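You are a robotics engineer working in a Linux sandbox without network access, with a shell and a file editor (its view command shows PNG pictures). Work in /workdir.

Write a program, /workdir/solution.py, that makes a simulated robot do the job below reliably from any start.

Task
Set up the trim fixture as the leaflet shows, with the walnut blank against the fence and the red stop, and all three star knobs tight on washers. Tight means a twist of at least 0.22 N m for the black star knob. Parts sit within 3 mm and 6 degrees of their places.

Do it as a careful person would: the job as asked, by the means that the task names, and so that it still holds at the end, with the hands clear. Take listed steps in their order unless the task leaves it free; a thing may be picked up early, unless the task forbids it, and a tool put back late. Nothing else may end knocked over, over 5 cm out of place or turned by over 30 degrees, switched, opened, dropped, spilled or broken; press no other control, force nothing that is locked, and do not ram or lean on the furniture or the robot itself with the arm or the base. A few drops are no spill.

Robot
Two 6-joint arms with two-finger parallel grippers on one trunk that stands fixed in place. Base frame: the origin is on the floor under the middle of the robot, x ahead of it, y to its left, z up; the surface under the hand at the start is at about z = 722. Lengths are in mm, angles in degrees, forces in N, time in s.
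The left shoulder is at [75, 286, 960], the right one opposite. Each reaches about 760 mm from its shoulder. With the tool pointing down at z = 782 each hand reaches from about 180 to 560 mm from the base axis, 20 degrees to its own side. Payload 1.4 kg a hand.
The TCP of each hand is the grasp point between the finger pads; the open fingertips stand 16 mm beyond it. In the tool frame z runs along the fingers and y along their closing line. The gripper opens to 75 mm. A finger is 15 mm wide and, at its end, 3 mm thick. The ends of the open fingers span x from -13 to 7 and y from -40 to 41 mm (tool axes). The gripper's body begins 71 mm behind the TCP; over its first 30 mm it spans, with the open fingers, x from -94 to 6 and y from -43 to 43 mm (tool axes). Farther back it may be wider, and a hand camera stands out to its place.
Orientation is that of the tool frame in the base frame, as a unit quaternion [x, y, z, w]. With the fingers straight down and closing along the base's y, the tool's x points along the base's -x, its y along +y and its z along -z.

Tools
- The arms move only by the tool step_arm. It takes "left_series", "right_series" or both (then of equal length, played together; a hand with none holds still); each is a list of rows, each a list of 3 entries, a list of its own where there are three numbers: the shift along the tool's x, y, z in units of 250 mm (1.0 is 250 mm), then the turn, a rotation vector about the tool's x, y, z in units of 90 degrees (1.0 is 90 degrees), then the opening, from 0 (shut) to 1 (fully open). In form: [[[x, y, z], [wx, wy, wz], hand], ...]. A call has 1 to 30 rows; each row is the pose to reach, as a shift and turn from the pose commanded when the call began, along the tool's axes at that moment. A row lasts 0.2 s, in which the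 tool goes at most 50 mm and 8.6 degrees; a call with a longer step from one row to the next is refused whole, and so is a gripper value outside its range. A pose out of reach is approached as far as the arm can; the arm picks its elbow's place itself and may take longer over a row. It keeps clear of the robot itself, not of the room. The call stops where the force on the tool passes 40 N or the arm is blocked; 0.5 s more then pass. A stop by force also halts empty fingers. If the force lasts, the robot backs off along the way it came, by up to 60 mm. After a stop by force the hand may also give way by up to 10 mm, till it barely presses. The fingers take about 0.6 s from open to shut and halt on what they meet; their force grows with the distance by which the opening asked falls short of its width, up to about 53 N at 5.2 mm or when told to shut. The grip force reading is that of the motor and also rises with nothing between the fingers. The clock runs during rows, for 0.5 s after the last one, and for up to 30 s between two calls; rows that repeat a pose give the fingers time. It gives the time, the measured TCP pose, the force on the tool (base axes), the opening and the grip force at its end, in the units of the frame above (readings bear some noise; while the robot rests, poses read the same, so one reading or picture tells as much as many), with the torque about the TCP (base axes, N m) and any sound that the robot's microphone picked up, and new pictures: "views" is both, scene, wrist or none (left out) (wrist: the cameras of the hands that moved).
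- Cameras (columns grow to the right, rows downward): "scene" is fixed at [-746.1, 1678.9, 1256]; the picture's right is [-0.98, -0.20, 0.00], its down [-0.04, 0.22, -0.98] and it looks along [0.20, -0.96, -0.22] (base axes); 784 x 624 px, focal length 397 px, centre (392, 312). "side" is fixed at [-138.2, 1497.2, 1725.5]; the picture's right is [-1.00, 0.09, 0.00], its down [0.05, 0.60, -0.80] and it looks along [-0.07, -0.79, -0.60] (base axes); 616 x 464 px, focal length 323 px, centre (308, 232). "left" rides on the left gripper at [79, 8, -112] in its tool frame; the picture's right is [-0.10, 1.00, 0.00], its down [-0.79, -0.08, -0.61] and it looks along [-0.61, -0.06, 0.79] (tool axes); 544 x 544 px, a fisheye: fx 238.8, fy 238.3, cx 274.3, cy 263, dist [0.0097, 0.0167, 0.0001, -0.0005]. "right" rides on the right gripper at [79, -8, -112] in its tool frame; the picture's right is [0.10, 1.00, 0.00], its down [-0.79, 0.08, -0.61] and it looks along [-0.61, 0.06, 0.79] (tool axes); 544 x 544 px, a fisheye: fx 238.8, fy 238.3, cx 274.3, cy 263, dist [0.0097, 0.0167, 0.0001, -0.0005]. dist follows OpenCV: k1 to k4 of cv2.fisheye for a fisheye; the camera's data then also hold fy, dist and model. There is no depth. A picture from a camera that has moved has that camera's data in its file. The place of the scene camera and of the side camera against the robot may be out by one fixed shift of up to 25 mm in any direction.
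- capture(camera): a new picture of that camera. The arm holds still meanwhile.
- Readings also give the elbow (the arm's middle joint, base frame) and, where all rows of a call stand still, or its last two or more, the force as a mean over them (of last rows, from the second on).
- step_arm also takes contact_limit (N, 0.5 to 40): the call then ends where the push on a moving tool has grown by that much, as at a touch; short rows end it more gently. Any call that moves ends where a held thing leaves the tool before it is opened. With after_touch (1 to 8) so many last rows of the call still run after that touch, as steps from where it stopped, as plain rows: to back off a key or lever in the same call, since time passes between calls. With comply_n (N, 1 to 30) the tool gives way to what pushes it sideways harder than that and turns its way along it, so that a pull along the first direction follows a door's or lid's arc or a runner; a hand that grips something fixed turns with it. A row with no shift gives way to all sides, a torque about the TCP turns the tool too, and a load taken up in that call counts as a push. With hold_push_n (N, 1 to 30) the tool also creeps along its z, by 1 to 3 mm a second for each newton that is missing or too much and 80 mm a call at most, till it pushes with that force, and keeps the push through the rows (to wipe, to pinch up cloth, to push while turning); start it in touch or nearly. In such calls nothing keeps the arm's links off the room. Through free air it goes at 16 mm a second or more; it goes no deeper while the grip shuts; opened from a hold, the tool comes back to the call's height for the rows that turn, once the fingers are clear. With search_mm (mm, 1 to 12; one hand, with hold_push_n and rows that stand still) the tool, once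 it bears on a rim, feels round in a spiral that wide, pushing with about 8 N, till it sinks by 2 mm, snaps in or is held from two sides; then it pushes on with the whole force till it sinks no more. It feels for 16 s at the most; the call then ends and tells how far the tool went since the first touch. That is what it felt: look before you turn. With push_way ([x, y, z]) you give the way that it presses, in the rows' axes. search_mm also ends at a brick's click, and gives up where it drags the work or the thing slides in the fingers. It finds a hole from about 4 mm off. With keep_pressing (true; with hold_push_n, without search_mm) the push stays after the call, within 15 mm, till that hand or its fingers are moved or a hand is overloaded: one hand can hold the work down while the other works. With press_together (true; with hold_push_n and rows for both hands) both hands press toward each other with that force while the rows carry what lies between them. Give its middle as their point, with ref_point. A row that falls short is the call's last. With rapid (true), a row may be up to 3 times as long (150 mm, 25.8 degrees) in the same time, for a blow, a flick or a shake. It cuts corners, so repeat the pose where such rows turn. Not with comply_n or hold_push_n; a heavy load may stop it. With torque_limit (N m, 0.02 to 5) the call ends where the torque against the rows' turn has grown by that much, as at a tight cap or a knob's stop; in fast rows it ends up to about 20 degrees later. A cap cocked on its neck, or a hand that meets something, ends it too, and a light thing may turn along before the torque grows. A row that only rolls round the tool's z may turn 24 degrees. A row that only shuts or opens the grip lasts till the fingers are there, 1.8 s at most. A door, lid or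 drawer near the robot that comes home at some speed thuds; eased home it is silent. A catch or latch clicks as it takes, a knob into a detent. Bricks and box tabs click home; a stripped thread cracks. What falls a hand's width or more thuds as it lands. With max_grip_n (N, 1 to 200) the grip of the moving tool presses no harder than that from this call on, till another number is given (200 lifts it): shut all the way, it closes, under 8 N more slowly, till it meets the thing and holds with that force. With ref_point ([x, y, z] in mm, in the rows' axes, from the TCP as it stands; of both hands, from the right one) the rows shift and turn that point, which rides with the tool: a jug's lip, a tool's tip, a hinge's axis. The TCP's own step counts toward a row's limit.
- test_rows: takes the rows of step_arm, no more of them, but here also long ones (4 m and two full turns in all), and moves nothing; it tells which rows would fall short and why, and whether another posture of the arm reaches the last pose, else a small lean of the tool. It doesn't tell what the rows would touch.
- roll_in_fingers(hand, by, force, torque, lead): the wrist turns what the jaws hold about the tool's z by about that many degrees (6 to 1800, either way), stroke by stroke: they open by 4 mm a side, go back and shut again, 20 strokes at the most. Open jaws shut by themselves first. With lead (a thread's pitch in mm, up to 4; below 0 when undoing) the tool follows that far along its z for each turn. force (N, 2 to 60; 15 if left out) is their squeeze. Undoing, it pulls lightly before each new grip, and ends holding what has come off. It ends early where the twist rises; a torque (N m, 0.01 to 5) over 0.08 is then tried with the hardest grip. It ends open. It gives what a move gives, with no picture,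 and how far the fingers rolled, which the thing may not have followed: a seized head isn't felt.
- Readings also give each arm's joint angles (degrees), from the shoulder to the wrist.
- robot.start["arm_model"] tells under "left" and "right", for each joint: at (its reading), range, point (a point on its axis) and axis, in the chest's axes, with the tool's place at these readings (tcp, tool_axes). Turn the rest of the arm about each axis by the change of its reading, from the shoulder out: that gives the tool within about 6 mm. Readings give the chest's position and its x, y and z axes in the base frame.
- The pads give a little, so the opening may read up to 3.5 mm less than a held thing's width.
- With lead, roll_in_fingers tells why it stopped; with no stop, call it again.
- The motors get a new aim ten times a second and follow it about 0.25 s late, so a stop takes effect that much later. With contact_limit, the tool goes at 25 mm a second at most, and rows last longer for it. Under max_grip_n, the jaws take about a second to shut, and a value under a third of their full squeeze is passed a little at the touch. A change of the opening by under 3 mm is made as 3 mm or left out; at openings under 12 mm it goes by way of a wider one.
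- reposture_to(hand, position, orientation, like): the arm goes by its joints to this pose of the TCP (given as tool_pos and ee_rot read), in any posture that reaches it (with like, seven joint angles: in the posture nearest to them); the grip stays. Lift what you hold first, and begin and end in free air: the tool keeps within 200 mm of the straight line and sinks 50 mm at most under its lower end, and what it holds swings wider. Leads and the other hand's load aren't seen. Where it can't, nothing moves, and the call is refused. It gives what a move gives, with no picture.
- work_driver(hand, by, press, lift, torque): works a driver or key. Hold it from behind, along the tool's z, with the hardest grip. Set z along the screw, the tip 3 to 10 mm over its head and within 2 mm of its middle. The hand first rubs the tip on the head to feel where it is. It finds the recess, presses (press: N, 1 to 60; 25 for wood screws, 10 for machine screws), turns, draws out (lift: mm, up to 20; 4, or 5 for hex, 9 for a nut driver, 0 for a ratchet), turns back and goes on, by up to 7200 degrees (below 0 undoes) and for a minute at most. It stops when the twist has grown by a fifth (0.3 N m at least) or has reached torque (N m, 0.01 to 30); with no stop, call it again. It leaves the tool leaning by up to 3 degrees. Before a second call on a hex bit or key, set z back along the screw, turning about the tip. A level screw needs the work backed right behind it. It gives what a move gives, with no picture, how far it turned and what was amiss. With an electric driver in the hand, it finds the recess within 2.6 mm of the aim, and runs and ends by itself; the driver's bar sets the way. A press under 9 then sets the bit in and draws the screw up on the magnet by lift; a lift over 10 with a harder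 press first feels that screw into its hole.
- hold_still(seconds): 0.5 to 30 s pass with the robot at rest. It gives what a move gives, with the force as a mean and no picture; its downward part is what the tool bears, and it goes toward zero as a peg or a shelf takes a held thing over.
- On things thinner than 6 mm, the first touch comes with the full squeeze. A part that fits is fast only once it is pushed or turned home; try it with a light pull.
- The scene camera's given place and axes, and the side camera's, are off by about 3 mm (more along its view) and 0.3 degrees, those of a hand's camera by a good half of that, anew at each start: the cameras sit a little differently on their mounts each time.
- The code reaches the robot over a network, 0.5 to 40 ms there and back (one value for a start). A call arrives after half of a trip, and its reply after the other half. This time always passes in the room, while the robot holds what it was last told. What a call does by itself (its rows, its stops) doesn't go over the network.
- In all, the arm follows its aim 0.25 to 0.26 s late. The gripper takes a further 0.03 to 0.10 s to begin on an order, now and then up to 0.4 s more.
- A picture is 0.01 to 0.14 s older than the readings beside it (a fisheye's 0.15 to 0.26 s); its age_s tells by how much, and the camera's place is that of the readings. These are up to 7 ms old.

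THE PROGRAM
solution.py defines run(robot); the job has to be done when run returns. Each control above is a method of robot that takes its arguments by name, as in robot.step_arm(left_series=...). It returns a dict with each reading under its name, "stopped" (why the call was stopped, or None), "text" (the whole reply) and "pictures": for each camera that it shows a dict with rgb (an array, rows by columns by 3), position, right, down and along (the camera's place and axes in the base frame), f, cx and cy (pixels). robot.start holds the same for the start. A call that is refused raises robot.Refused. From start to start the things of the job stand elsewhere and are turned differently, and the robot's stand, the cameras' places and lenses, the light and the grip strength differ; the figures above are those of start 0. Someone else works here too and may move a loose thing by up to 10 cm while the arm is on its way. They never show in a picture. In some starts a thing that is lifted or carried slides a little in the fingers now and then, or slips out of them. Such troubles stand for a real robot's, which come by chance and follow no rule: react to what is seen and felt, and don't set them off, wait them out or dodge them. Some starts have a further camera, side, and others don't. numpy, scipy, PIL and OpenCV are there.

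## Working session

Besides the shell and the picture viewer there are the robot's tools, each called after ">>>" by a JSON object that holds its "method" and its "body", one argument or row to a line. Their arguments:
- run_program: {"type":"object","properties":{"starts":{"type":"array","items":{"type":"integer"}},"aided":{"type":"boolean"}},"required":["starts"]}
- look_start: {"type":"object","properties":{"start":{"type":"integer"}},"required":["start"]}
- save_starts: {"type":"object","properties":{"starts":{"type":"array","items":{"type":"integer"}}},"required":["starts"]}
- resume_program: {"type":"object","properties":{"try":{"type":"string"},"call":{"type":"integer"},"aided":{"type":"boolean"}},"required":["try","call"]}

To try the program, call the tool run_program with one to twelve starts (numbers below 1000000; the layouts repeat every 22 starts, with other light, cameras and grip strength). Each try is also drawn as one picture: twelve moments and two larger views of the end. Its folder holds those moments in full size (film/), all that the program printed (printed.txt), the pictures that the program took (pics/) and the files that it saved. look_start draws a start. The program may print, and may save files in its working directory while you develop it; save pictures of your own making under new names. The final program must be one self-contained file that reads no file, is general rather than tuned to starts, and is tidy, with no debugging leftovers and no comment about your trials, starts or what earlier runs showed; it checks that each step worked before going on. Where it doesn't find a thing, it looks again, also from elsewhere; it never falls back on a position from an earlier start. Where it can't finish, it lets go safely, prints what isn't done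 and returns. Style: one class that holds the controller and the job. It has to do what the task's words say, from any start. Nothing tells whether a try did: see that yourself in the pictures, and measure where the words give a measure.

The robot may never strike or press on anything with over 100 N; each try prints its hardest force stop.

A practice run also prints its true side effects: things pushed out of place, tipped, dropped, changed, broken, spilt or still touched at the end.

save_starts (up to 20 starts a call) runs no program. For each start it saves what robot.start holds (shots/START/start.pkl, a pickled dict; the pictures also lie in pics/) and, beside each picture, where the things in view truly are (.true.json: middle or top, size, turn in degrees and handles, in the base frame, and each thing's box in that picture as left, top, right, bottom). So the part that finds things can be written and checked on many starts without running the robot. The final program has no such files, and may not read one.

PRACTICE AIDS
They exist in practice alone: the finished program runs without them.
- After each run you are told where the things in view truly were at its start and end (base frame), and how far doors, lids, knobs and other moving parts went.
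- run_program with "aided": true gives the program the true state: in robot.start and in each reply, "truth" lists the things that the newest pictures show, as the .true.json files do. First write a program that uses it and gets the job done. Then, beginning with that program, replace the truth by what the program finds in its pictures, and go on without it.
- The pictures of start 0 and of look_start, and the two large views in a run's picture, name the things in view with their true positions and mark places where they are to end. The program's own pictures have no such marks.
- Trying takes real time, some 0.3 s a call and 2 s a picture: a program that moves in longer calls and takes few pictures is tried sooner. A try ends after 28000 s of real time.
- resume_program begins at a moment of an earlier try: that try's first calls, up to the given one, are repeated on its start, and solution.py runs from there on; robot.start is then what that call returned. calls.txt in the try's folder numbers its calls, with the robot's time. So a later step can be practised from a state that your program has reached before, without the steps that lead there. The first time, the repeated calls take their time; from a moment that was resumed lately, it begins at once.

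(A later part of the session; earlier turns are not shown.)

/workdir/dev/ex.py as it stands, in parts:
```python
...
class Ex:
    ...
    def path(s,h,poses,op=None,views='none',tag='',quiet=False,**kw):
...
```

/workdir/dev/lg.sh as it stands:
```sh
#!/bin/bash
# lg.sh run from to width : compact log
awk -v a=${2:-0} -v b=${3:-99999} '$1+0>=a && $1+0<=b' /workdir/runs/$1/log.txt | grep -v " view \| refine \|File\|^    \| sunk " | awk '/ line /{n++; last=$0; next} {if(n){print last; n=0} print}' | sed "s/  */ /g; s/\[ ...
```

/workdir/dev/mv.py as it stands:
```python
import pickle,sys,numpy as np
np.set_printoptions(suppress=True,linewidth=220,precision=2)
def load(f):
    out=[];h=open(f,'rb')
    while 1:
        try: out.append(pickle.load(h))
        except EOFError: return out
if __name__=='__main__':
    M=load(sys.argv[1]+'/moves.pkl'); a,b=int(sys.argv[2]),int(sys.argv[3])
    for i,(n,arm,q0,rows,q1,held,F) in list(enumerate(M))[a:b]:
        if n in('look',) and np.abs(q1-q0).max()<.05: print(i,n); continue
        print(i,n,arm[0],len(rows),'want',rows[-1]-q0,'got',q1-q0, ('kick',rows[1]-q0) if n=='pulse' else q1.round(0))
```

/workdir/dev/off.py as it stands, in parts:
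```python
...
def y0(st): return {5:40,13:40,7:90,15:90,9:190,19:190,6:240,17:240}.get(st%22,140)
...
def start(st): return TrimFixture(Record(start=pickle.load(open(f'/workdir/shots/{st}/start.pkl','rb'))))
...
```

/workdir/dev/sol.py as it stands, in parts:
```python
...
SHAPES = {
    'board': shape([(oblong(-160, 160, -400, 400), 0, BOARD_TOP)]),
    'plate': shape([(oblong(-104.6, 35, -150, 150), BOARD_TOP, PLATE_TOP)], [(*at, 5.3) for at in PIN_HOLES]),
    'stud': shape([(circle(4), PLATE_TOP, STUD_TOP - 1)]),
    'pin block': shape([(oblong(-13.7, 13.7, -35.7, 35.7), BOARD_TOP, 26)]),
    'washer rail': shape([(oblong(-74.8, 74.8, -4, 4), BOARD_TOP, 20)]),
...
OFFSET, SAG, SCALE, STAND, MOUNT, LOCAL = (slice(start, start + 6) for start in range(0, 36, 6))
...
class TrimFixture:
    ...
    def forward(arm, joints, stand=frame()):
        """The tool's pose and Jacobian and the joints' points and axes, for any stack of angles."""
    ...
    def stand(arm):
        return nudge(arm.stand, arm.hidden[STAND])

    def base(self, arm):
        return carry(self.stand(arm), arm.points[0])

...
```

```bash
cd /workdir; dev/lg.sh 022_start256 128 1250 150 | grep -v "hover\|gripped" | awk '/entered/{n++; if(n%3!=1) next} /line/{m++; if(m%3!=1) next} {print}' | head -100
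```

```text
128 SLID
135 line 6 [0.1 0.3 0. -0.1 0.3 -2.6] 6.07
137 entered [0.7 0. -10.7 0.2 -0.1 0.2] [-2.3 -3. -0.7]
140 SEAT pin 0.42 [0.1 -0.1 -0.9 -0. -0.1 0. ]
140 seat-truth 1 [12.8 -100.2 41.1] ([13, -100, 42], -75, 0)
140 == CKPT 2 t=286 real=421 cpu=40
145 fetch fence [-0. 205.5 25. ] [((0.59), [-0.2, 205.3, 27.2])]
145 PLAN fence
145 DRAG left 0.3 [-12.6 205.4 59.4] [-87.6 205.4 59.4] [0.3 0. -1. ]
153 pressed [0.5 -1.8 0.2 -0.5 0. -0.2] [6. -0.7 6.9]
159 fetch fence [-75.4 205.4 25. ] [((0.53), [-21.2, 205.2, 27.2])]
159 PLAN fence
159 DRAG left 0.19 [-18.5 205.1 59.4] [-93.5 205.1 59.4] [0.3 0. -1. ]
165 pressed [0.3 -1.6 0.2 -0.4 0. -0.6] [5.2 -0.5 7.1]
171 fetch fence [-96.2 205.3 25. ] [((0.55), [-40.7, 205.3, 27.1])]
171 PLAN fence left 17.64 1.96 1
230 SEAT fence 0.37 [7.9 0.8 -1.4 -0.5 9.9 5.4]
230 seat-truth 1 [20.6 1.3 42.5] ([23, 0, 44], -84, 0)
234 SEAT fence 0.27 [1.7 0.4 9.4 -4.3 1.4 1.3]
234 seat-truth 1 [14.4 0.9 53.3] ([23, 0, 44], -84, 0)
239 pressed [-25.6 10.8 -29.6 2.9 5.9 -0.1] [0.3 -0.6 1. ]
245 SEAT fence 0.22 [3.5 -0.1 10.4 -4.6 -3.2 2.2]
245 seat-truth 2 [16.2 0.4 54.3] ([23, 0, 44], -84, 0)
255 pressed [-35.2 14.5 -45.3 3.5 8.7 -0.3] [1.4 -1. 10.3]
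261 SEAT fence 0.23 [4.4 -0.2 9. -4. -3. 2.6]
261 seat-truth 2 [17.1 0.3 52.9] ([23, 0, 44], -84, 0)
261 MISHAP the fence is not on its seat
266 fetch fence [17.1 0.3 25. ] [((0.64), [23.7, 0.3, 43.6])]
266 PLAN fence left 12.99 2.4 1
328 SEAT fence 0.0 [-0.7 0. 27.6 0.2 -1.1 -2.6]
328 seat-truth 1 [12. 0.5 71.5] ([-22, 2, 44], -90, 0)
332 SEAT fence 0.03 [-0.6 -0.1 -4.7 -0.1 -3.6 -0.1]
332 seat-truth 1 [12.1 0.4 39.2] ([-22, 2, 44], -90, 0)
332 MISHAP the fence is not on its seat
336 fetch fence [12.1 0.4 25. ] [((0.66), [-21.9, 2.2, 43.7])]
336 PLAN fence
336 DRAG left 0.33 [-19. 1.8 76.1] [-36.3 43.4 76.1] [0.3 -0.1 -0.9]
340 pressed [-1.7 0.6 -0. -0.2 0.1 -0. ] [4. -4.4 7.4]
346 fetch fence [-39.2 44. 25. ] [((0.64), [-35.2, 32.8, 43.7])]
346 PLAN fence left 19.17 2.72 1
372 line 3 [4.2 2.8 3.8 0.2 4. 0.1] 0.75
377 SLID
399 entered [4.1 10.6 -39. -0.4 0.9 0.4] [4.5 -2. 3.4]
402 SEAT fence 0.55 [-2. 0.4 1. -0.2 -3.2 0.1]
402 seat-truth 1 [10.7 0.9 44.9] ([10, 0, 45], -90, 5)
406 SEAT fence 0.79 [-0.3 -0.1 -0. -0. -0.8 -0. ]
406 seat-truth 2 [12.4 0.4 43.9] ([12, 0, 44], -90, 0)
406 == CKPT 3 t=842 real=1411 cpu=95
410 fetch stop [-226.9 37. 25. ] [((0.46), [-224.5, 37.4, 8.8])]
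410 PLAN stop left 5.33 0.85 1
428 SLID
508 line 7 [5.6 2.9 4.2 1.2 -0.4 0.6] 0.31
557 entered [-4.5 -3.2 -0. -1. 0.4 -0.6] [0.8 0.6 7.2]
637 line 7 [4.4 4.5 0. 2. -0.6 0.6] 3.36
686 entered [-3.2 -6.5 0.1 -1.9 0.3 -0.7] [0.9 -0.6 6.4]
766 line 7 [8.4 1.5 3.3 0.7 -1.8 0.9] 1.21
815 entered [-0.2 -2.5 0.8 -1. 0.2 -0.3] [2.3 0.2 6.7]
816 MISHAP the stop would not go on
827 put [-4.8 -3.8 -0.6 -1.1 0.8 -0.6] [0.2 1.7 4.9]
834 fetch stop [-229.2 33.2 25. ] [((0.48), [-231.5, 32.9, 8.7])]
834 PLAN stop left 5.24 0.8 1
932 line 7 [5.2 0.8 4.1 1.1 -0.2 0.4] 0.37
981 entered [-4.8 -5.2 0.5 -1.2 0.7 -0.6] [1.7 -1.2 6.8]
1061 line 7 [4.7 1.4 4.1 1.4 -0.5 0.2] 0.4
1110 entered [-3.2 -4.5 0.4 -0.6 -0. -0.5] [-0.6 1.5 5.3]
1190 line 7 [3.5 2. 4. 0.2 -0.6 0.3] 0.48
1239 entered [-2.5 -2.5 0.4 -0.6 0.3 -0.2] [0.1 0.3 6.5]
1240 MISHAP the stop would not go on
```

```bash
cd /workdir; export OMP_NUM_THREADS=1 OPENBLAS_NUM_THREADS=1; cat > dev/mv2.py <<'E'
# mv2.py run : moves with index; prints a window around an index or the lag statistics
from mv import *
M=load('/workdir/runs/'+sys.argv[1]+'/moves.pkl')
if len(sys.argv)==2:
    for arm in('left','right'):
        A=[(i,q1-rows[-1]) for i,(n,a,q0,rows,q1,h,F) in enumerate(M) if a==arm]
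        for k in range(0,len(A),25): print(arm,A[k][0],np.median([x[1] for x in A[k:k+25]],0))
E
python3 dev/mv2.py 022_start256 | head -24;  python3 dev/mv.py runs/022_start256 100 135 | cut -c1-190
```

```text
left 1 [ 0.02  0.02 -0.12  0.07 -0.    0.01]
left 32 [ 0.01 -0.1  -0.   -0.02 -0.01  0.  ]
left 60 [ 0.08  0.07 -0.08  0.13 -0.04  0.  ]
left 112 [ 0.05 -1.45  1.03  0.07 -0.19  0.11]
left 137 [-0.11 -0.24 -0.09 -2.15  0.03  0.07]
left 162 [ 0.01  0.02  0.03  0.13 -0.06  0.  ]
left 187 [-0.01 -1.51  3.2  -1.06 -0.19 -0.12]
left 212 [ 0.03 -0.16  0.02 -0.05 -0.05  0.01]
left 237 [ 0.02 -0.91  0.63 -0.39 -0.1  -0.01]
left 262 [ 0.02  0.03  2.11  0.39 -0.77 -0.03]
left 287 [ 0.05 -0.04  0.85 -0.04 -0.98  0.  ]
left 312 [ 0.    0.01  0.76  0.01 -1.18  0.  ]
left 337 [ 0.01 -0.01  0.8  -0.05 -1.12  0.  ]
left 362 [ 0.02 -0.    0.76 -0.   -1.13 -0.  ]
left 387 [ 0.01  0.02  0.78  0.05 -1.08  0.  ]
left 412 [ 0.01  0.02  0.83 -0.01 -1.18  0.  ]
left 437 [ 0.02 -0.03  0.78 -0.04 -1.03  0.  ]
left 462 [ 0.02 -0.04  0.92 -0.11 -1.05  0.  ]
left 487 [ 0.04 -0.01  0.68 -0.   -1.29  0.  ]
left 512 [ 0.01  0.01  0.71  0.   -1.12  0.  ]
left 537 [ 0.02  0.01  0.64  0.04 -1.29  0.  ]
left 562 [ 0.06 -0.02  0.77 -0.07 -1.01 -0.  ]
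left 587 [ 0.01  0.05  0.49  0.64 -0.81  0.  ]
left 612 [ 0.03  0.07  0.47  0.52 -1.1   0.06]
100 follow l 11 want [  2.67   2.31   2.04 -10.98  -6.06 -32.38] got [  2.82   2.93   1.89 -10.83  -6.11 -32.1 ] [-5. 55. 65. 53. 89. -6.]
101 pulse l 4 want [ 0.    0.    0.   -0.23  0.64 -0.33] got [-0.01  0.07 -0.21 -0.3   0.7  -0.4 ] ('kick', array([ 0.  ,  0.  ,  0.  , -1.55,  1.68, -1.27]))
102 follow l 8 want [-0.23  1.24  3.28 -4.82 -0.75  0.  ] got [-0.27  1.44  3.12 -4.6  -0.91  0.  ] [-5. 56. 67. 48. 89. -6.]
103 press l 39 want [ -1.44 -14.41  33.04  -8.95  -0.36  -1.67] got [ -0.82 -15.74  29.79 -14.09  -0.59  -1.3 ] [-6. 40. 97. 34. 88. -7.]
104 press l 2 want [0. 0. 0. 0. 0. 0.] got [ 0.1  -0.02  0.08 -0.81 -0.   -0.  ] [-6. 40. 97. 33. 88. -7.]
105 follow l 9 want [ 0.   -4.85 -3.3   8.12  0.    0.  ] got [ 0.09 -4.47 -3.26  8.23  0.01 -0.  ] [-6. 36. 94. 41. 89. -7.]
106 follow l 8 want [  3.59   8.08 -18.16  16.14  -2.38 -19.55] got [  3.76   7.96 -17.43  15.73  -2.63 -19.3 ] [ -2.  44.  77.  57.  86. -27.]
107 follow l 11 want [-6.12  1.96 -3.95  1.9   9.44 53.05] got [-6.04  2.22 -3.95  2.2   9.62 52.79] [-8. 46. 73. 59. 96. 26.]
108 follow l 13 want [  1.55 -14.96  45.87 -62.38  -8.79 -32.25] got [  1.8  -16.13  45.75 -61.58  -8.9  -32.2 ] [ -6.  30. 118.  -2.  87.  -6.]
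109 pulse l 4 want [0.   0.   0.   0.   0.68 0.  ] got [ 0.15  0.03  0.01 -0.    0.78  0.  ] ('kick', array([0. , 0. , 0. , 0. , 1.7, 0. ]))
110 follow l 11 want [-0.44  8.74  1.03 -9.64 -0.92 -0.19] got [-0.54  8.85  1.23 -9.29 -1.38 -0.6 ] [ -7.  39. 120. -12.  86.  -7.]
111 pulse l 4 want [ 0.    0.    0.   -0.8   0.18  0.33] got [ 0.04 -0.01 -0.02 -0.51  0.38  0.5 ] ('kick', array([ 0.  ,  0.  ,  0.  , -2.39,  0.95,  1.3 ]))
112 follow l 9 want [ 0.01 -7.69 -0.91  8.59  0.01  0.01] got [-0.06 -7.75 -1.05  8.98  0.02 -0.01] [ -7.  31. 118.  -3.  86.  -6.]
113 follow l 17 want [ 14.02  40.42 -88.82  81.92 -35.71 -76.08] got [ 14.07  42.56 -88.88  82.69 -34.82 -76.1 ] [  7.  74.  30.  79.  51. -82.]
114 follow l 8 want [ 0.16 -1.07  2.97 -3.09 -0.98  0.74] got [ 0.14 -1.94  3.78 -3.5  -0.52  0.9 ] [  8.  71.  33.  75.  51. -81.]
115 follow l 8 want [ 0.    3.1  -4.7   0.   -0.87  0.  ] got [-0.05  3.99 -6.79  0.12 -0.69  0.1 ] [  7.  75.  26.  75.  50. -81.]
116 pulse l 4 want [ 0.    0.    0.    1.05 -0.35 -0.21] got [ 0.05  2.83 -3.71  3.37 -0.01 -0.51] ('kick', array([ 0.  ,  0.  ,  0.  ,  2.13, -1.03, -1.07]))
117 pulse l 4 want [ 0.    0.   -1.81  0.94 -0.19  0.26] got [ 0.11  0.97 -4.4   1.92 -0.01  0.4 ] ('kick', array([ 0.  ,  0.  , -2.95,  1.84, -0.98,  1.12]))
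118 pulse l 4 want [0.   0.   0.   0.41 0.14 0.  ] got [ 0.08  0.4  -0.19  0.52  0.01  0.  ] ('kick', array([0.  , 0.  , 0.  , 1.11, 0.78, 0.  ]))
119 follow l 10 want [ 0.38  5.17 -9.95  0.    0.    0.9 ] got [ 0.48  0.09 -2.39 -2.57 -0.3   1.01] [  8.  80.  16.  79.  50. -80.]
120 pulse l 4 want [ 0.    1.26  0.   -1.73  0.66  0.  ] got [-0.02 -0.19  1.09  0.87 -0.72 -0.1 ] ('kick', array([ 0.  ,  2.87,  0.  , -3.47,  1.62,  0.  ]))
121 follow l 9 want [ 0.    3.74 -5.88  0.    1.34  0.1 ] got [ 0.14 -0.37  0.14  2.45  0.92  0.21] [  8.  79.  17.  82.  50. -80.]
122 follow l 11 want [  0.     6.06 -10.36   0.     0.86   0.  ] got [ 0.24  5.38 -1.05  6.32  0.49  0.19] [  9.  84.  16.  88.  51. -80.]
123 follow l 15 want [ -0.53   6.02 -20.37   0.     0.    -0.72] got [-0.42 -1.15  5.96 -9.74 -0.6  -0.81] [  8.  82.  22.  79.  50. -81.]
124 follow l 12 want [  0.     0.   -10.3    1.25   0.79   0.28] got [ 0.18 -2.55 -3.19  2.59  0.41  0.7 ] [  8.  80.  19.  81.  50. -80.]
125 follow l 11 want [ -0.32   4.59 -10.85   0.     0.    -0.58] got [ 0.02 -0.82 -0.6  -0.17 -0.21  0.01] [  8.  79.  18.  81.  50. -80.]
126 follow l 11 want [ -0.4    5.32 -10.2    0.     0.    -0.61] got [-0.14 -0.11  1.16 -5.66 -0.19 -0.11] [  8.  79.  19.  76.  50. -80.]
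127 follow l 8 want [-0.76  2.35 -4.38  1.39  0.   -0.61] got [-0.63 -0.46 -4.78  1.9   0.01 -0.3 ] [  8.  78.  15.  77.  50. -80.]
128 follow l 9 want [ 0.    2.73  0.   -0.24  0.39 -0.24] got [-0.47 -0.01  4.3  -3.4  -2.41 -0.1 ] [  7.  78.  20.  73.  48. -80.]
129 follow l 8 want [ 0.28  2.43 -3.45  2.66  2.21 -0.35] got [ 0.37  0.26 -2.42  0.7   1.6   0.  ] [  8.  78.  17.  74.  49. -80.]
130 pulse l 4 want [ 0.    1.62  0.    1.38  0.87 -0.22] got [-0.04  1.24  0.54  1.44  0.49 -0.19] ('kick', array([ 0.  ,  3.48,  0.  ,  2.28,  2.14, -0.94]))
131 follow l 8 want [ 0.    1.83 -3.5   2.48 -0.29 -0.47] got [ 0.02 -0.11 -1.28  2.64 -1.51  0.11] [  8.  79.  18.  76.  48. -80.]
132 follow l 8 want [ 0.    2.23 -3.34  0.47  1.26 -0.62] got [ 0.01 -0.51 -2.73 -0.75  1.13 -0.51] [  8.  78.  16.  76.  49. -81.]
133 pulse l 4 want [0.   2.42 0.   0.95 0.15 0.  ] got [-0.03  1.78  1.49 -1.2  -0.12 -0.2 ] ('kick', array([0.  , 4.47, 0.  , 1.86, 1.34, 0.  ]))
134 pulse l 4 want [0.   0.   0.   1.19 0.19 0.13] got [-0.06  0.01  2.61  0.61  0.42 -0.1 ] ('kick', array([0.  , 0.  , 0.  , 2.34, 1.49, 0.87]))
```

```bash
cd /workdir; export OMP_NUM_THREADS=1 OPENBLAS_NUM_THREADS=1; grep -rhi "reach\|short" runs/*/printed.txt | cut -c1-260 | sort | uniq -c | sort -rn | head -8; ls runs/022_start256; cat > dev/t33.py <<'E'
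from off import *
import sys
class U(pickle.Unpickler):
    def find_class(s,m,n):
        return super().find_class(m,n)
def ck(run,n):
    c=start(0); d=pickle.load(open(f'/workdir/runs/{run}/ck_{n}.pkl','rb')); c.__dict__.update(d['state'])
    for t in c.fixed+c.parts: t.shape=SHAPES[t.kind]
    return c
if __name__=='__main__':
  for f in sorted(glob.glob('/workdir/runs/02[12]*/ck_2.pkl')):
    run=f.split('/')[-2]; c=ck(run,2); st=int(run.split('start')[1])
    L=[l.split() for l in open(f'/workdir/runs/{run}/log.txt') if 'PLAN fence' in l][0]
    print(run,st%22,*[(c.base(a)+(545,y0(st),722))[:2].round() for a in c.arms],'yaw %.1f'%np.degrees(np.arctan2(c.stand(c.arms[0])[1,0],c.stand(c.arms[0])[0,0])),c.arms[0].hidden[OFFSET],L[3:])
  a=c.arms[0]; print(a.limits); a.hidden*=0
  for j4 in (13,20,24,28,32,38,45,55):
    q=np.array([0,60,j4,60,90,0.]); 
    P=c.forward(a,np.array([[0,j2,j4,60,90,0] for j2 in np.arange(40,100,.5)])).points[:,4]; i=np.abs(P[:,2]-722-235).argmin(); print(j4,(P[i]-a.points[0]).round(),end=' ')
E
cd dev; python3 t33.py
```

```text
      1 {'stopped': None, 'text': 'left hand would fall short: row 1 (row 1: joint 4 at its end (1 is at the shoulder); short by 296.0 mm and 0.0 degrees; no clear posture reaches the last pose from here)', 'left hand would fall short': 'row 1 (row 1: joint 4 at its e
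calls.txt
ck_0.pkl
ck_1.pkl
ck_10.pkl
ck_11.pkl
ck_2.pkl
ck_3.pkl
ck_4.pkl
ck_5.pkl
ck_6.pkl
ck_7.pkl
ck_8.pkl
ck_9.pkl
film
film.png
log.txt
moves.pkl
pics
printed.txt
solution.py
views.pkl
021_start220 0 [ 56. 301.] [  72. -303.] yaw 1.6 [ 1.5 -0.1  0.1 -1.1 -0.3  1.2] ['left', '7.24', '0.71', '1']
021_start221 1 [ 70. 298.] [  41. -300.] yaw -0.8 [-1.2  0.8  0.   2.3 -0.8 -4.4] ['left', '4.87', '0.38', '1']
021_start224 4 [ 72. 302.] [  48. -300.] yaw -0.5 [-0.6  0.4 -0.6  3.4 -0.9 -1.4] ['left', '4.75', '0.38', '1']
021_start232 12 [ 70. 301.] [  72. -304.] yaw -0.5 [0.2 0.  0.3 2.4 2.2 3.2] ['left', '5.04', '0.38', '1']
021_start240 20 [ 69. 298.] [  48. -303.] yaw -2.8 [-2.5 -0.3  0.2  1.8  0.8 -2.1] ['left', '5.09', '0.37', '1']
022_start242 0 [ 57. 301.] [  76. -305.] yaw -0.3 [-0.3 -0.1  0.  -1.  -0.4  0.9] ['left', '7.12', '0.7', '1']
022_start243 1 [ 70. 296.] [  41. -301.] yaw -2.0 [-2.7  0.8 -1.4  3.2 -0.9 -4.5] ['left', '4.71', '0.37', '1']
022_start244 2 [ 56. 300.] [  63. -300.] yaw -0.0 [-0.1 -0.1 -0.3 -0.7  0.1 -0.9] []
022_start245 3 [ 61. 301.] [  65. -303.] yaw -2.2 [-2.1 -0.2  0.5 -0.2  0.2  0.2] ['left', '6.42', '0.93', '1']
022_start247 5 [ 53. 297.] [  56. -299.] yaw -0.5 [-0.3 -0.1  0.5 -2.4  0.8 -2.7] ['left', '10.72', '0.16', '4']
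022_start250 8 [ 52. 300.] [  59. -300.] yaw 1.2 [ 1.5 -0.3 -0.1 -1.6  1.3  2. ] ['left', '7.94', '1.22', '1']
022_start251 9 [ 52. 300.] [  69. -305.] yaw -0.1 [ 0.1 -0.5  0.5 -2.2  0.5  0.1] ['left', '6.27', '0.4', '1']
022_start253 11 [ 69. 302.] [  58. -302.] yaw 0.2 [-0.4  0.4 -0.4  2.4 -2.2 -2.2] ['left', '5.26', '0.39', '1']
022_start254 12 [ 69. 300.] [  71. -304.] yaw -1.1 [-0.6  0.1 -0.3  1.9  2.1  3.2] ['left', '5.01', '0.37', '1']
022_start256 14 [ 31. 301.] [  68. -297.] yaw 1.6 [ 1.4  1.4 -0.5 -5.7 -0.6  1. ] []
022_start260 18 [ 70. 300.] [  57. -299.] yaw -2.6 [-2.4  0.3  0.1  2.2  0.1 -2.3] ['left', '4.97', '0.39', '1']
[[-148.  -88.    2.  -88.    2. -118.]
 [ 173.  118.  175.   88.  178.  118.]]
13 [598.  -0.  35.] 20 [594.  -0.  37.] 24 [591.  -0.  35.] 28 [587.  -0.  39.] 32 [582.  -0.  37.] 38 [574.  -0.  39.] 45 [562.  -0.  40.] 55 [542.  -0.  40.] 
```

```bash
cd /workdir; export OMP_NUM_THREADS=1 OPENBLAS_NUM_THREADS=1; python3 - <<'E'
import sys; sys.path.insert(0,'dev')
from mv import *
M=load('runs/022_start259/moves.pkl')
for i,(n,arm,q0,rows,q1,held,F) in list(enumerate(M))[12:32]:
    print(i,n,arm[0],len(rows),'from',q0.round(0),'want',(rows[-1]-q0).round(1),'got',(q1-q0).round(1),F)
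    if n=='press' and len(rows)>5: print(rows[[0,3,4,8,16,24,-1]].round(1))
E
```

```text
12 follow r 13 from [ 36.  58.  54.  40.  60. -46.] want [ -8.2   3.3   2.  -27.5  45.4  58. ] got [ -8.2   2.9   2.2 -27.3  45.1  57.9] [0.1 0.5 0.4]
13 follow r 10 from [ 28.  61.  56.  12. 105.  12.] want [-10.2   4.9  -9.7   9.4 -41.2 -38. ] got [-10.2   4.6  -9.4   9.3 -40.7 -37.8] [-2.3 -0.9 -0.1]
14 follow r 10 from [ 18.  65.  46.  22.  64. -26.] want [  5.1   2.2   8.4 -15.5  13.1 -16.5] got [  5.6   1.5   9.5 -15.6  13.4 -16.5] [-1.2  0.7 -0.4]
15 pulse r 4 from [ 23.  67.  56.   6.  78. -42.] want [-0.6  0.4  0.  -1.5 -0.4  0. ] got [-0.6 -0.   0.1 -1.5 -0.5 -0. ] [-0.4  0.2  0.4]
16 follow r 9 from [ 23.  67.  56.   5.  77. -43.] want [ 0.1  4.  -1.2 -1.9  0.1  0.1] got [ 0.   3.3  0.  -2.1  0.1  0. ] [-2.8 -0.5  0.6]
17 pulse r 4 from [ 23.  70.  56.   3.  77. -42.] want [ 0.   0.4  0.  -1.3 -0.2  0. ] got [-0.   0.3 -0.  -1.1 -0.2 -0. ] [-0.1 -1.  -0.5]
18 follow r 10 from [ 23.  63.  71.  -1.  78. -42.] want [-0.  -5.4 -0.6  6.  -0.  -0. ] got [-0.  -4.7 -0.3  5.7  0.  -0. ] [-0.2 -0.3 -1.4]
19 follow r 11 from [ 23.  58.  71.   4.  78. -43.] want [  5.4   2.4 -14.4   7.3  28.   54.2] got [  5.4   2.2 -14.    7.   28.   53.9] [-0.6 -1.2  0.1]
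20 follow r 10 from [ 28.  61.  57.  11. 106.  11.] want [-10.2   4.6 -10.3  10.2 -41.6 -37.7] got [-10.3   4.8 -10.9  10.7 -41.4 -37.7] [-0.1 -0.1  0.1]
21 follow r 10 from [ 18.  65.  46.  22.  64. -26.] want [  5.1   2.1   8.5 -15.6  13.4 -16.2] got [  5.6   2.1   8.7 -15.2  13.5 -16.2] [-1.6  0.8 -0.2]
22 pulse r 4 from [ 23.  67.  54.   7.  78. -42.] want [-0.5  0.2  0.  -1.   0.   0. ] got [-0.7  0.8  0.1 -0.3 -0.1 -0. ] [-2.4 -1.5 -0.3]
23 pulse r 4 from [ 23.  68.  55.   7.  78. -43.] want [ 0.  -0.5  0.  -0.8 -0.9  0. ] got [-0.   0.  -0.1 -1.  -1.2 -0. ] [4.2 1.3 0.3]
24 follow r 8 from [ 23.  68.  54.   5.  76. -43.] want [ 0.2  2.6 -0.1 -2.5  1.1  0.1] got [ 0.2  2.4  0.3 -1.9  1.2  0. ] [ 0.4 -0.7  0.8]
25 pulse r 4 from [ 23.  70.  55.   4.  78. -42.] want [ 0.   0.2  0.  -1.2 -0.3  0. ] got [-0.  -0.  -0.  -1.3 -0.4  0. ] [0.8 0.4 0. ]
26 pulse r 4 from [ 23.  70.  55.   2.  77. -42.] want [0.  0.3 0.  0.  0.  0. ] got [ 0.   0.4  0.1 -0.1 -0.   0. ] [-0.8 -0.4  0.1]
27 press r 54 from [ 23.  71.  55.   2.  77. -42.] want [  0.2 -18.9  48.2 -12.2   0.5   1.4] got [  0.2 -21.1  45.7 -19.3  -0.1   0.4] [2.4 1.3 6.6]
[[ 22.9  72.   55.    5.6  77.6 -42.1]
 [ 23.   75.2  57.3  14.2  77.7 -41.2]
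 [ 23.   73.8  58.1  13.5  77.7 -41.2]
 [ 23.   73.2  59.4  12.8  77.7 -41.2]
 [ 23.   70.6  64.6  10.1  77.7 -41.2]
 [ 23.   65.5  74.9   4.8  77.7 -41.2]
 [ 23.   51.9 102.9  -9.9  77.7 -41.1]]
28 press r 2 from [ 23.  50. 100. -17.  77. -42.] want [0. 0. 0. 0. 0. 0.] got [-0.1 -0.2 -0.1 -0.2  0.1 -0.2] [-0.7  0.   1. ]
29 follow r 9 from [ 23.  50. 100. -17.  77. -42.] want [-0.  -6.7 -0.4  7.1 -0.  -0. ] got [-0.1 -6.1 -0.2  6.7 -0.  -0.1] [ 1.  -0.4 -0.6]
30 follow r 13 from [ 23.  43. 100. -11.  77. -42.] want [  4.1  18.  -56.7  56.7  29.5  70.5] got [  4.   17.9 -56.5  56.6  29.4  70.4] [ 0.3 -0.3  0.6]
31 follow r 12 from [ 27.  61.  44.  46. 107.  28.] want [ -4.6  -2.8   5.5  -2.7 -31.2 -57.4] got [ -4.6  -2.2   5.7  -2.6 -31.  -57.3] [ 3.9  1.7 -0.4]
```

View /workdir/runs/022_start259/film.png

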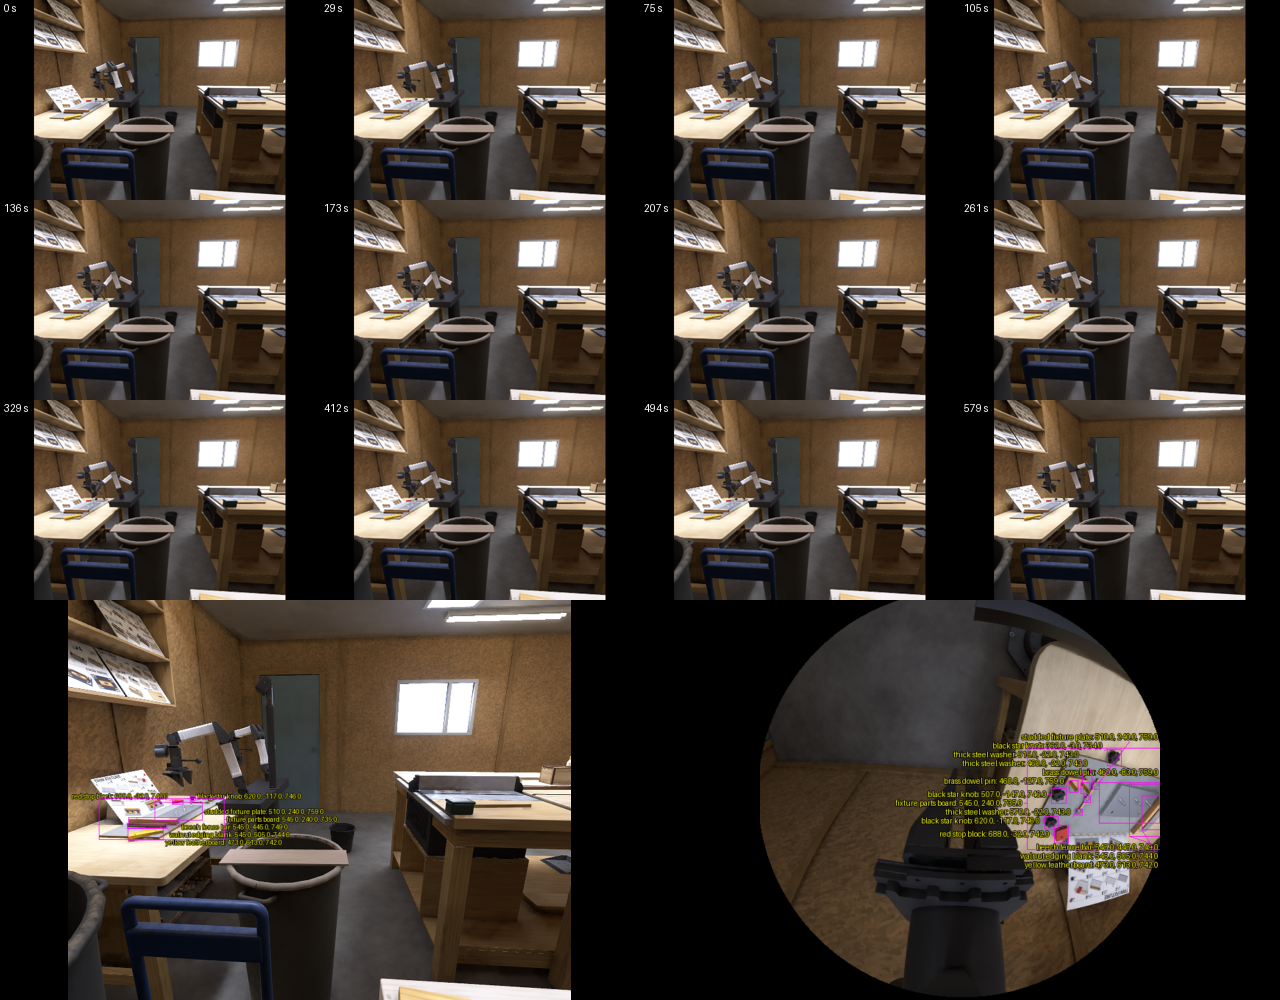

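```bash
cd /workdir; for f in runs/02[12]*/log.txt; do awk -v r=${f:5:12} '/DRAG/{d=$0} /pressed/{p=$0; w=1} /fetch/&&w{print r, d, "|", p, "|", $0; w=0}' $f; done | sed 's/  */ /g; s/\[ /[/g; s/np.float64//g' | grep -v "start259\|start222 .*[0-9][0-9][0-9] DRAG" | cut -c1-235 | head -30
```

```text
021_start220 | 294 pressed [-3.6 1.5 -3.3 0.3 0.6 -0.2] [-1.7 1.5 15.3] | 305 fetch blank [-9.3 16.8 25. ] [((0.65), [-9.5, 17.1, 47.3])]
021_start220 305 DRAG left 2.97 [-7.2 -3. 76. ] [-47.4 94. 76. ] [0.2 -0.1 -1. ] | 311 pressed [-24.4 -15.6 -25.7 -1.8 5.5 -1.5] [4. -8.4 -1.7] | 317 fetch blank [-49.7 114. 25. ] [((0.57), [-9.4, 20.6, 39.0])]
021_start220 317 DRAG left 1.63 [-9.7 20. 64.9] [-48.6 58.9 64.9] [0. 0. -1.] | 321 pressed [-1.7 4.8 -17.3 2.2 0.2 -0.2] [7.4 -4. 0.5] | 327 fetch blank [-48.5 59.5 25. ] [((0.68), [-19.0, 24.0, 33.6])]
021_start220 327 DRAG left 0.49 [-18.3 23.5 55.6] [-41.2 78.9 55.6] [0. 0. -1.] | 333 pressed [-4. 2.8 0.2 0.6 0.7 -0.1] [4.1 -3.1 7.5] | 339 fetch blank [-42.8 77.9 25. ] [((0.68), [-44.4, 78.1, 34.4])]
021_start220 339 DRAG left 0.03 [-37.9 78.1 57. ] [-37.9 123.1 57. ] [0.1 0. -1. ] | 344 pressed [-2.8 5.3 -0.5 0.7 0.4 0.3] [4.1 -2.9 7.5] | 350 fetch blank [-44.2 123.2 25. ] [((0.63), [-45.8, 123.2, 34.5])]
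021_start220 355 DRAG left 0.02 [-39.2 123.8 57. ] [-39.2 88.8 57. ] [0.1 0. -1. ] | 362 pressed [-0.8 0.9 -1.3 -0. 0.5 0.2] [-2.3 4.9 10. ] | 368 fetch blank [-45.5 88.6 25. ] [((0.68), [-45.2, 94.9, 34.4])]
021_start220 368 DRAG left 0.02 [-38.7 95. 56.9] [-38.7 140. 56.9] [0.1 0. -1. ] | 373 pressed [-3.3 3.2 -0.3 0.9 0.4 0.2] [3. -2.3 7. ] | 379 fetch blank [-44.9 140. 25. ] [((0.66), [-46.1, 138.5, 34.6])]
021_start220 379 DRAG left 0.02 [-39.6 138.5 57.1] [-39.6 98.5 57.1] [0.1 0. -1. ] | 387 pressed [-1.1 3.3 -1.4 0.5 0.4 0.1] [-0.5 4.4 9.8] | 393 fetch blank [-45.9 98.5 25. ] [((0.66), [-45.7, 105.6, 34.4])]
021_start220 393 DRAG left 0.02 [-39.2 105.6 57. ] [-39.2 210.6 57. ] [0.1 0. -1. ] | 401 pressed [-6. 6.1 -7.2 1.3 1.3 0. ] [-3.5 -2.9 7. ] | 407 fetch blank [-45.5 210.6 25. ] [((0.7), [-49.1, 211.7, 25.3])]
021_start220 412 DRAG left 2.01 [-48.5 212.2 47.1] [-48.5 127.2 47.1] [0. 0. -1.] | 422 pressed [-0.3 2.7 7.8 -0.2 0.1 0.4] [-3.9 4.3 13.1] | 428 fetch blank [-48.3 127. 25. ] [((0.64), [-46.3, 133.2, 34.6])]
021_start220 428 DRAG left 0.02 [-39.8 133.3 57.1] [-39.8 103.3 57.1] [0.1 0. -1. ] | 437 pressed [-2.2 0.8 -1.1 -0.5 0.5 0.1] [-3.4 2.7 9.1] | 443 fetch blank [-46. 103.2 25. ] [((0.68), [-46.9, 110.0, 34.5])]
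021_start220 443 DRAG left 0.02 [-40.4 110.1 57. ] [-40.4 90.1 57. ] [0.1 0. -1. ] | 450 pressed [-1.2 0.1 -1.4 -0.3 0.4 0.2] [-4.4 4.2 9.6] | 456 fetch blank [-46.6 90.1 25. ] [((0.66), [-46.1, 95.5, 34.3])]
021_start220 456 DRAG left 0.02 [-39.6 95.6 56.9] [-39.6 140.6 56.9] [0.1 0. -1. ] | 461 pressed [-1.3 3.9 -0.7 0.7 0.4 0.2] [2.9 -2.6 6.7] | 467 fetch blank [-45.7 140.7 25. ] [((0.65), [-45.5, 137.6, 34.6])]
021_start220 472 DRAG left 0.02 [-39. 137.4 57.2] [-39. 117.4 57.2] [0.1 0. -1. ] | 477 pressed [-1. 1.3 -1.6 -0.1 0.3 0.2] [-3.2 3.2 9.7] | 483 fetch blank [-45.4 117.3 25. ] [((0.65), [-45.6, 125.6, 34.6])]
021_start220 483 DRAG left 0.02 [-39.1 125.6 57.1] [-39.1 95.6 57.1] [0.1 0. -1. ] | 488 pressed [-2.3 -1.6 -1.5 -0.3 0.8 0.1] [-4.2 4.2 8.3] | 494 fetch blank [-45.4 95.4 25. ] [((0.69), [-45.9, 97.3, 34.4])]
021_start220 494 DRAG left 0.02 [-39.4 97.4 57. ] [-39.4 142.4 57. ] [0.1 0. -1. ] | 500 pressed [-3.2 3.9 -0.8 0.9 0.3 0.2] [3.2 -2.9 6.5] | 506 fetch blank [-45.5 142.3 25. ] [((0.66), [-48.2, 142.3, 34.5])]
021_start220 506 DRAG left 0.01 [-47.7 142.3 56.5] [-47.7 117.3 56.5] [0. 0. -1.] | 511 pressed [-0.8 -1.5 -1.4 -1. 0.1 0.4] [-4.7 3.9 9. ] | 517 fetch blank [-48. 117.3 25. ] [((0.65), [-49.0, 120.9, 34.5])]
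021_start220 522 DRAG left 0.02 [-48.7 121.6 56.5] [-48.7 226.6 56.5] [0. 0. -1.] | 528 pressed [-5.5 9.9 -8.3 2. 1.1 -0.1] [-3.8 -2.4 4.8] | 534 fetch blank [-48.8 226.3 25. ] [((0.7), [-53.1, 233.5, 24.8])]
021_start220 534 DRAG left 2.01 [-52.6 233.9 46.8] [-92.8 330.9 46.8] [0. 0. -1.] | 541 pressed [-8.4 10.3 -7.7 2.4 1.5 0.1] [0.7 -0.4 2.8] | 547 fetch blank [-92.6 330.8 25. ] [((0.7), [-88.2, 310.9, 17.6])]
021_start220 547 DRAG left 0.01 [-87.6 310.7 39.6] [-87.6 355.7 39.6] [0. 0. -1.] | 553 pressed [-1.4 3. -1.6 0.5 -0.1 0.1] [-2.7 -5. 8.9] | 559 fetch blank [-88.2 356. 25. ] [((0.66), [-89.5, 356.7, 18.1])]
021_start220 559 DRAG left 0.03 [-84.2 360.5 40.6] [-101.5 402. 40.6] [0.1 0.1 -1. ] | 565 pressed [-4.1 0.1 -2.2 -0.3 0.7 0. ] [-2.1 -5.1 8.9] | 571 fetch blank [-106.6 398.2 25. ] [((0.64), [-106.3, 393.2, 17.9])]
021_start220 576 DRAG left 0.02 [-101.1 397. 40.7] [-146.1 397. 40.7] [0.1 0.1 -1. ] | 583 pressed [-7.3 -5.3 -1.8 -1.1 1.2 0.2] [4.8 0.9 5.9] | 589 fetch blank [-151.4 393.3 25. ] [((0.57), [-154.4, 387.8, 18.2])]
021_start220 589 DRAG left 0.0 [-153.8 387.7 40.2] [-108.8 387.7 40.2] [0. 0. -1.] | 594 pressed [-1.8 1.9 -2.5 0.1 -0.2 0.3] [-7.8 -1.8 7.8] | 600 fetch blank [-109.4 387.7 25. ] [((0.65), [-119.8, 385.9, 18.3])]
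021_start220 600 DRAG left 0.0 [-119.2 385.8 40.3] [-151. 354. 40.3] [0. 0. -1.] | 606 pressed [-3.9 -2.4 -1.5 -0.9 0.6 0.4] [3.7 3.6 7.3] | 612 fetch blank [-151.6 353.8 25. ] [((0.6), [-151.1, 356.8, 17.9])]
021_start220 612 DRAG left 0.0 [-150.5 356.7 39.9] [-105.5 356.7 39.9] [0. 0. -1.] | 618 pressed [3.4 0.1 -13.1 0.4 -1.1 0.3] [-4.8 -2.1 3.3] | 624 fetch blank [-106.1 356.6 25. ] [((0.63), [-151.3, 357.0, 18.4])]
021_start221 | 395 pressed [-2.1 0.2 -4. 0.2 0.7 -0.2] [1.3 -0.6 14.1] | 406 fetch blank [-8.1 18.4 25. ] [((0.53), [-8.0, 18.8, 46.1])]
021_start221 406 DRAG left 3.33 [-5.8 -1.3 74.7] [-42.7 14. 74.7] [0.2 -0.1 -1. ] | 411 pressed [-41.9 14.5 -28.8 3.1 9.9 0.1] [3. -2. -0.1] | 417 fetch blank [-44.9 33.9 25. ] [((0.64), [-14.6, 21.8, 38.3])]
021_start221 417 DRAG left 0.33 [-15. 22.4 64.3] [-46.9 54.2 64.3] [0. 0. -1.] | 422 pressed [-23.3 6.1 -18.6 0.7 5.8 0.6] [4. -1.8 1.9] | 428 fetch blank [-46.7 53.5 25. ] [((0.54), [-21.5, 25.6, 30.1])]
021_start221 428 DRAG left 0.19 [-18.6 22.1 53.1] [-37.8 68.2 53.1] [0.1 -0.2 -1. ] | 437 pressed [-1.9 -1. 3. 0.2 0.5 -0.2] [4. -4.4 8.4] | 443 fetch blank [-42.1 71.6 25. ] [((0.5), [-41.0, 64.1, 30.8])]
021_start221 443 DRAG left 0.01 [-40.6 64.2 52.8] [-40.6 139.2 52.8] [0. 0. -1.] | 452 pressed [-0.2 3.2 2.8 0.9 0. -0.2] [2.5 -2.9 7.4] | 458 fetch blank [-40.8 139.2 25. ] [((0.5), [-44.5, 133.4, 30.8])]
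```

```bash
cd /workdir; python3 - <<'E'
import re,glob,numpy as np
num=lambda s:np.array(re.findall(r'-?\d+\.?\d*',s),float)
for f in sorted(glob.glob('runs/02[12]*/log.txt')):
    L=[l for l in open(f) if ' fetch ' in l or 'DRAG' in l or 'pressed' in l]
    n=0
    for i,l in enumerate(L):
        if 'DRAG' in l and i+2<len(L) and 'pressed' in L[i+1] and 'blank' not in L[i-1] and '((' in L[i+2].replace('np.float64','') and n<2:
            v=num(l)[2:]; a=num(L[i-1].replace('np.float64',''))[-3:]; b=num(L[i+2].replace('np.float64',''))[-3:]; n+=1
            print(f[5:17],L[i-1].split()[2][:5],l.split()[2][0],'z',v[6:9],'asked %.0f got %.0f'%(np.linalg.norm(v[3:5]-v[:2]),np.linalg.norm((b-a)[:2])),'at',a,num(L[i+1])[[1,2,3,7,8,9]])
E
```

```text
021_start224 stop l z [ 0.6 -0.2 -0.8] asked 80 got 81 at [120.4 -61.8  19.6] [-2.1  3.5 -0.9  4.5 -2.9  7.3]
021_start224 feath l z [ 0.5  0.2 -0.9] asked 105 got 90 at [ 76.6 364.   18.6] [-4.5 -1.6 -1.   4.4  2.9  7.4]
021_start229 stop r z [ 0.6  0.5 -0.6] asked 105 got 95 at [ 133.3 -199.2   19.9] [ 0.2  7.2 -2.1 12.4  5.   2.1]
021_start229 pin r z [ 0.  0. -1.] asked 25 got 13 at [ -77.3 -341.    31. ] [-16.1  10.  -10.    1.4  -0.1  -0.2]
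021_start232 stop r z [ 0.6  0.2 -0.8] asked 105 got 101 at [  98.9 -209.3   20.1] [-7.2 -1.2 -4.3  5.3  1.1  7.1]
021_start237 stop r z [ 0.8  0.  -0.6] asked 105 got 12 at [ 144.3 -271.6   19.8] [13.   2.7  4.5 13.5  4.4  2.8]
021_start240 stop r z [ 0.7  0.2 -0.7] asked 105 got 103 at [  91.9 -187.5   19.7] [-4.9 -0.6 -2.6  5.  -0.2  5.8]
021_start240 feath l z [ 0.4  0.1 -0.9] asked 105 got 102 at [  1.6 408.8  18.4] [-5.6 -2.5 -3.3  3.8  3.8  7.5]
022_start244 stop l z [ 0.5 -0.5 -0.7] asked 105 got 104 at [141.3 -49.1  20.8] [-3.9  4.3 -3.2  3.8 -2.4  7. ]
022_start244 fence l z [ 0.3  0.  -1. ] asked 95 got 48 at [ -0.4 205.4  27.1] [-32.9  -0.5 -11.4  -0.2  -0.4   1.6]
022_start247 feath l z [ 0.5  0.2 -0.8] asked 105 got 100 at [ 85.7 372.9  19.7] [-5.6 -1.3 -2.3  4.   1.4  6.4]
022_start250 stop r z [ 0.5  0.5 -0.7] asked 100 got 96 at [ 109.6 -137.1   20.5] [-3.3 -2.7 -4.2  3.6  3.1  6.5]
022_start251 stop r z [ 0.7  0.3 -0.6] asked 105 got 102 at [ 132.9 -199.4   20.3] [-7.9 -0.9 -7.4  5.4 -0.5  6.3]
022_start253 stop l z [ 0.5 -0.5 -0.7] asked 95 got 94 at [135.  -18.2  20.1] [-3.8  3.  -2.7  4.  -1.6  6.3]
022_start254 stop r z [ 0.6  0.2 -0.8] asked 105 got 103 at [  98.7 -209.3   20.4] [-9.9 -2.  -6.   4.8  0.7  6.8]
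022_start256 stop l z [ 0.6  0.  -0.8] asked 80 got 81 at [106.7 -15.7  20.3] [-1.6  5.9 -2.3  3.2 -3.6  6.8]
022_start256 fence l z [ 0.3  0.  -1. ] asked 75 got 21 at [-2.000e-01  2.053e+02  2.720e+01] [ 0.5 -1.8  0.2  6.  -0.7  6.9]
022_start259 stop r z [ 0.6  0.5 -0.6] asked 105 got 0 at [ 144.2 -271.6   19.8] [-19.8  -5.7 -17.3   2.4   1.3   6.6]
022_start259 stop r z [ 0.6  0.5 -0.6] asked 105 got 0 at [ 144.1 -271.5   19.9] [-19.1  -6.5 -17.6   2.4   1.3   6.9]
022_start260 knob r z [ 0.5  0.  -0.9] asked 105 got 15 at [  83.5 -421.8   17.8] [-54.6   0.1 -36.6   3.6  -0.1  -1. ]
```

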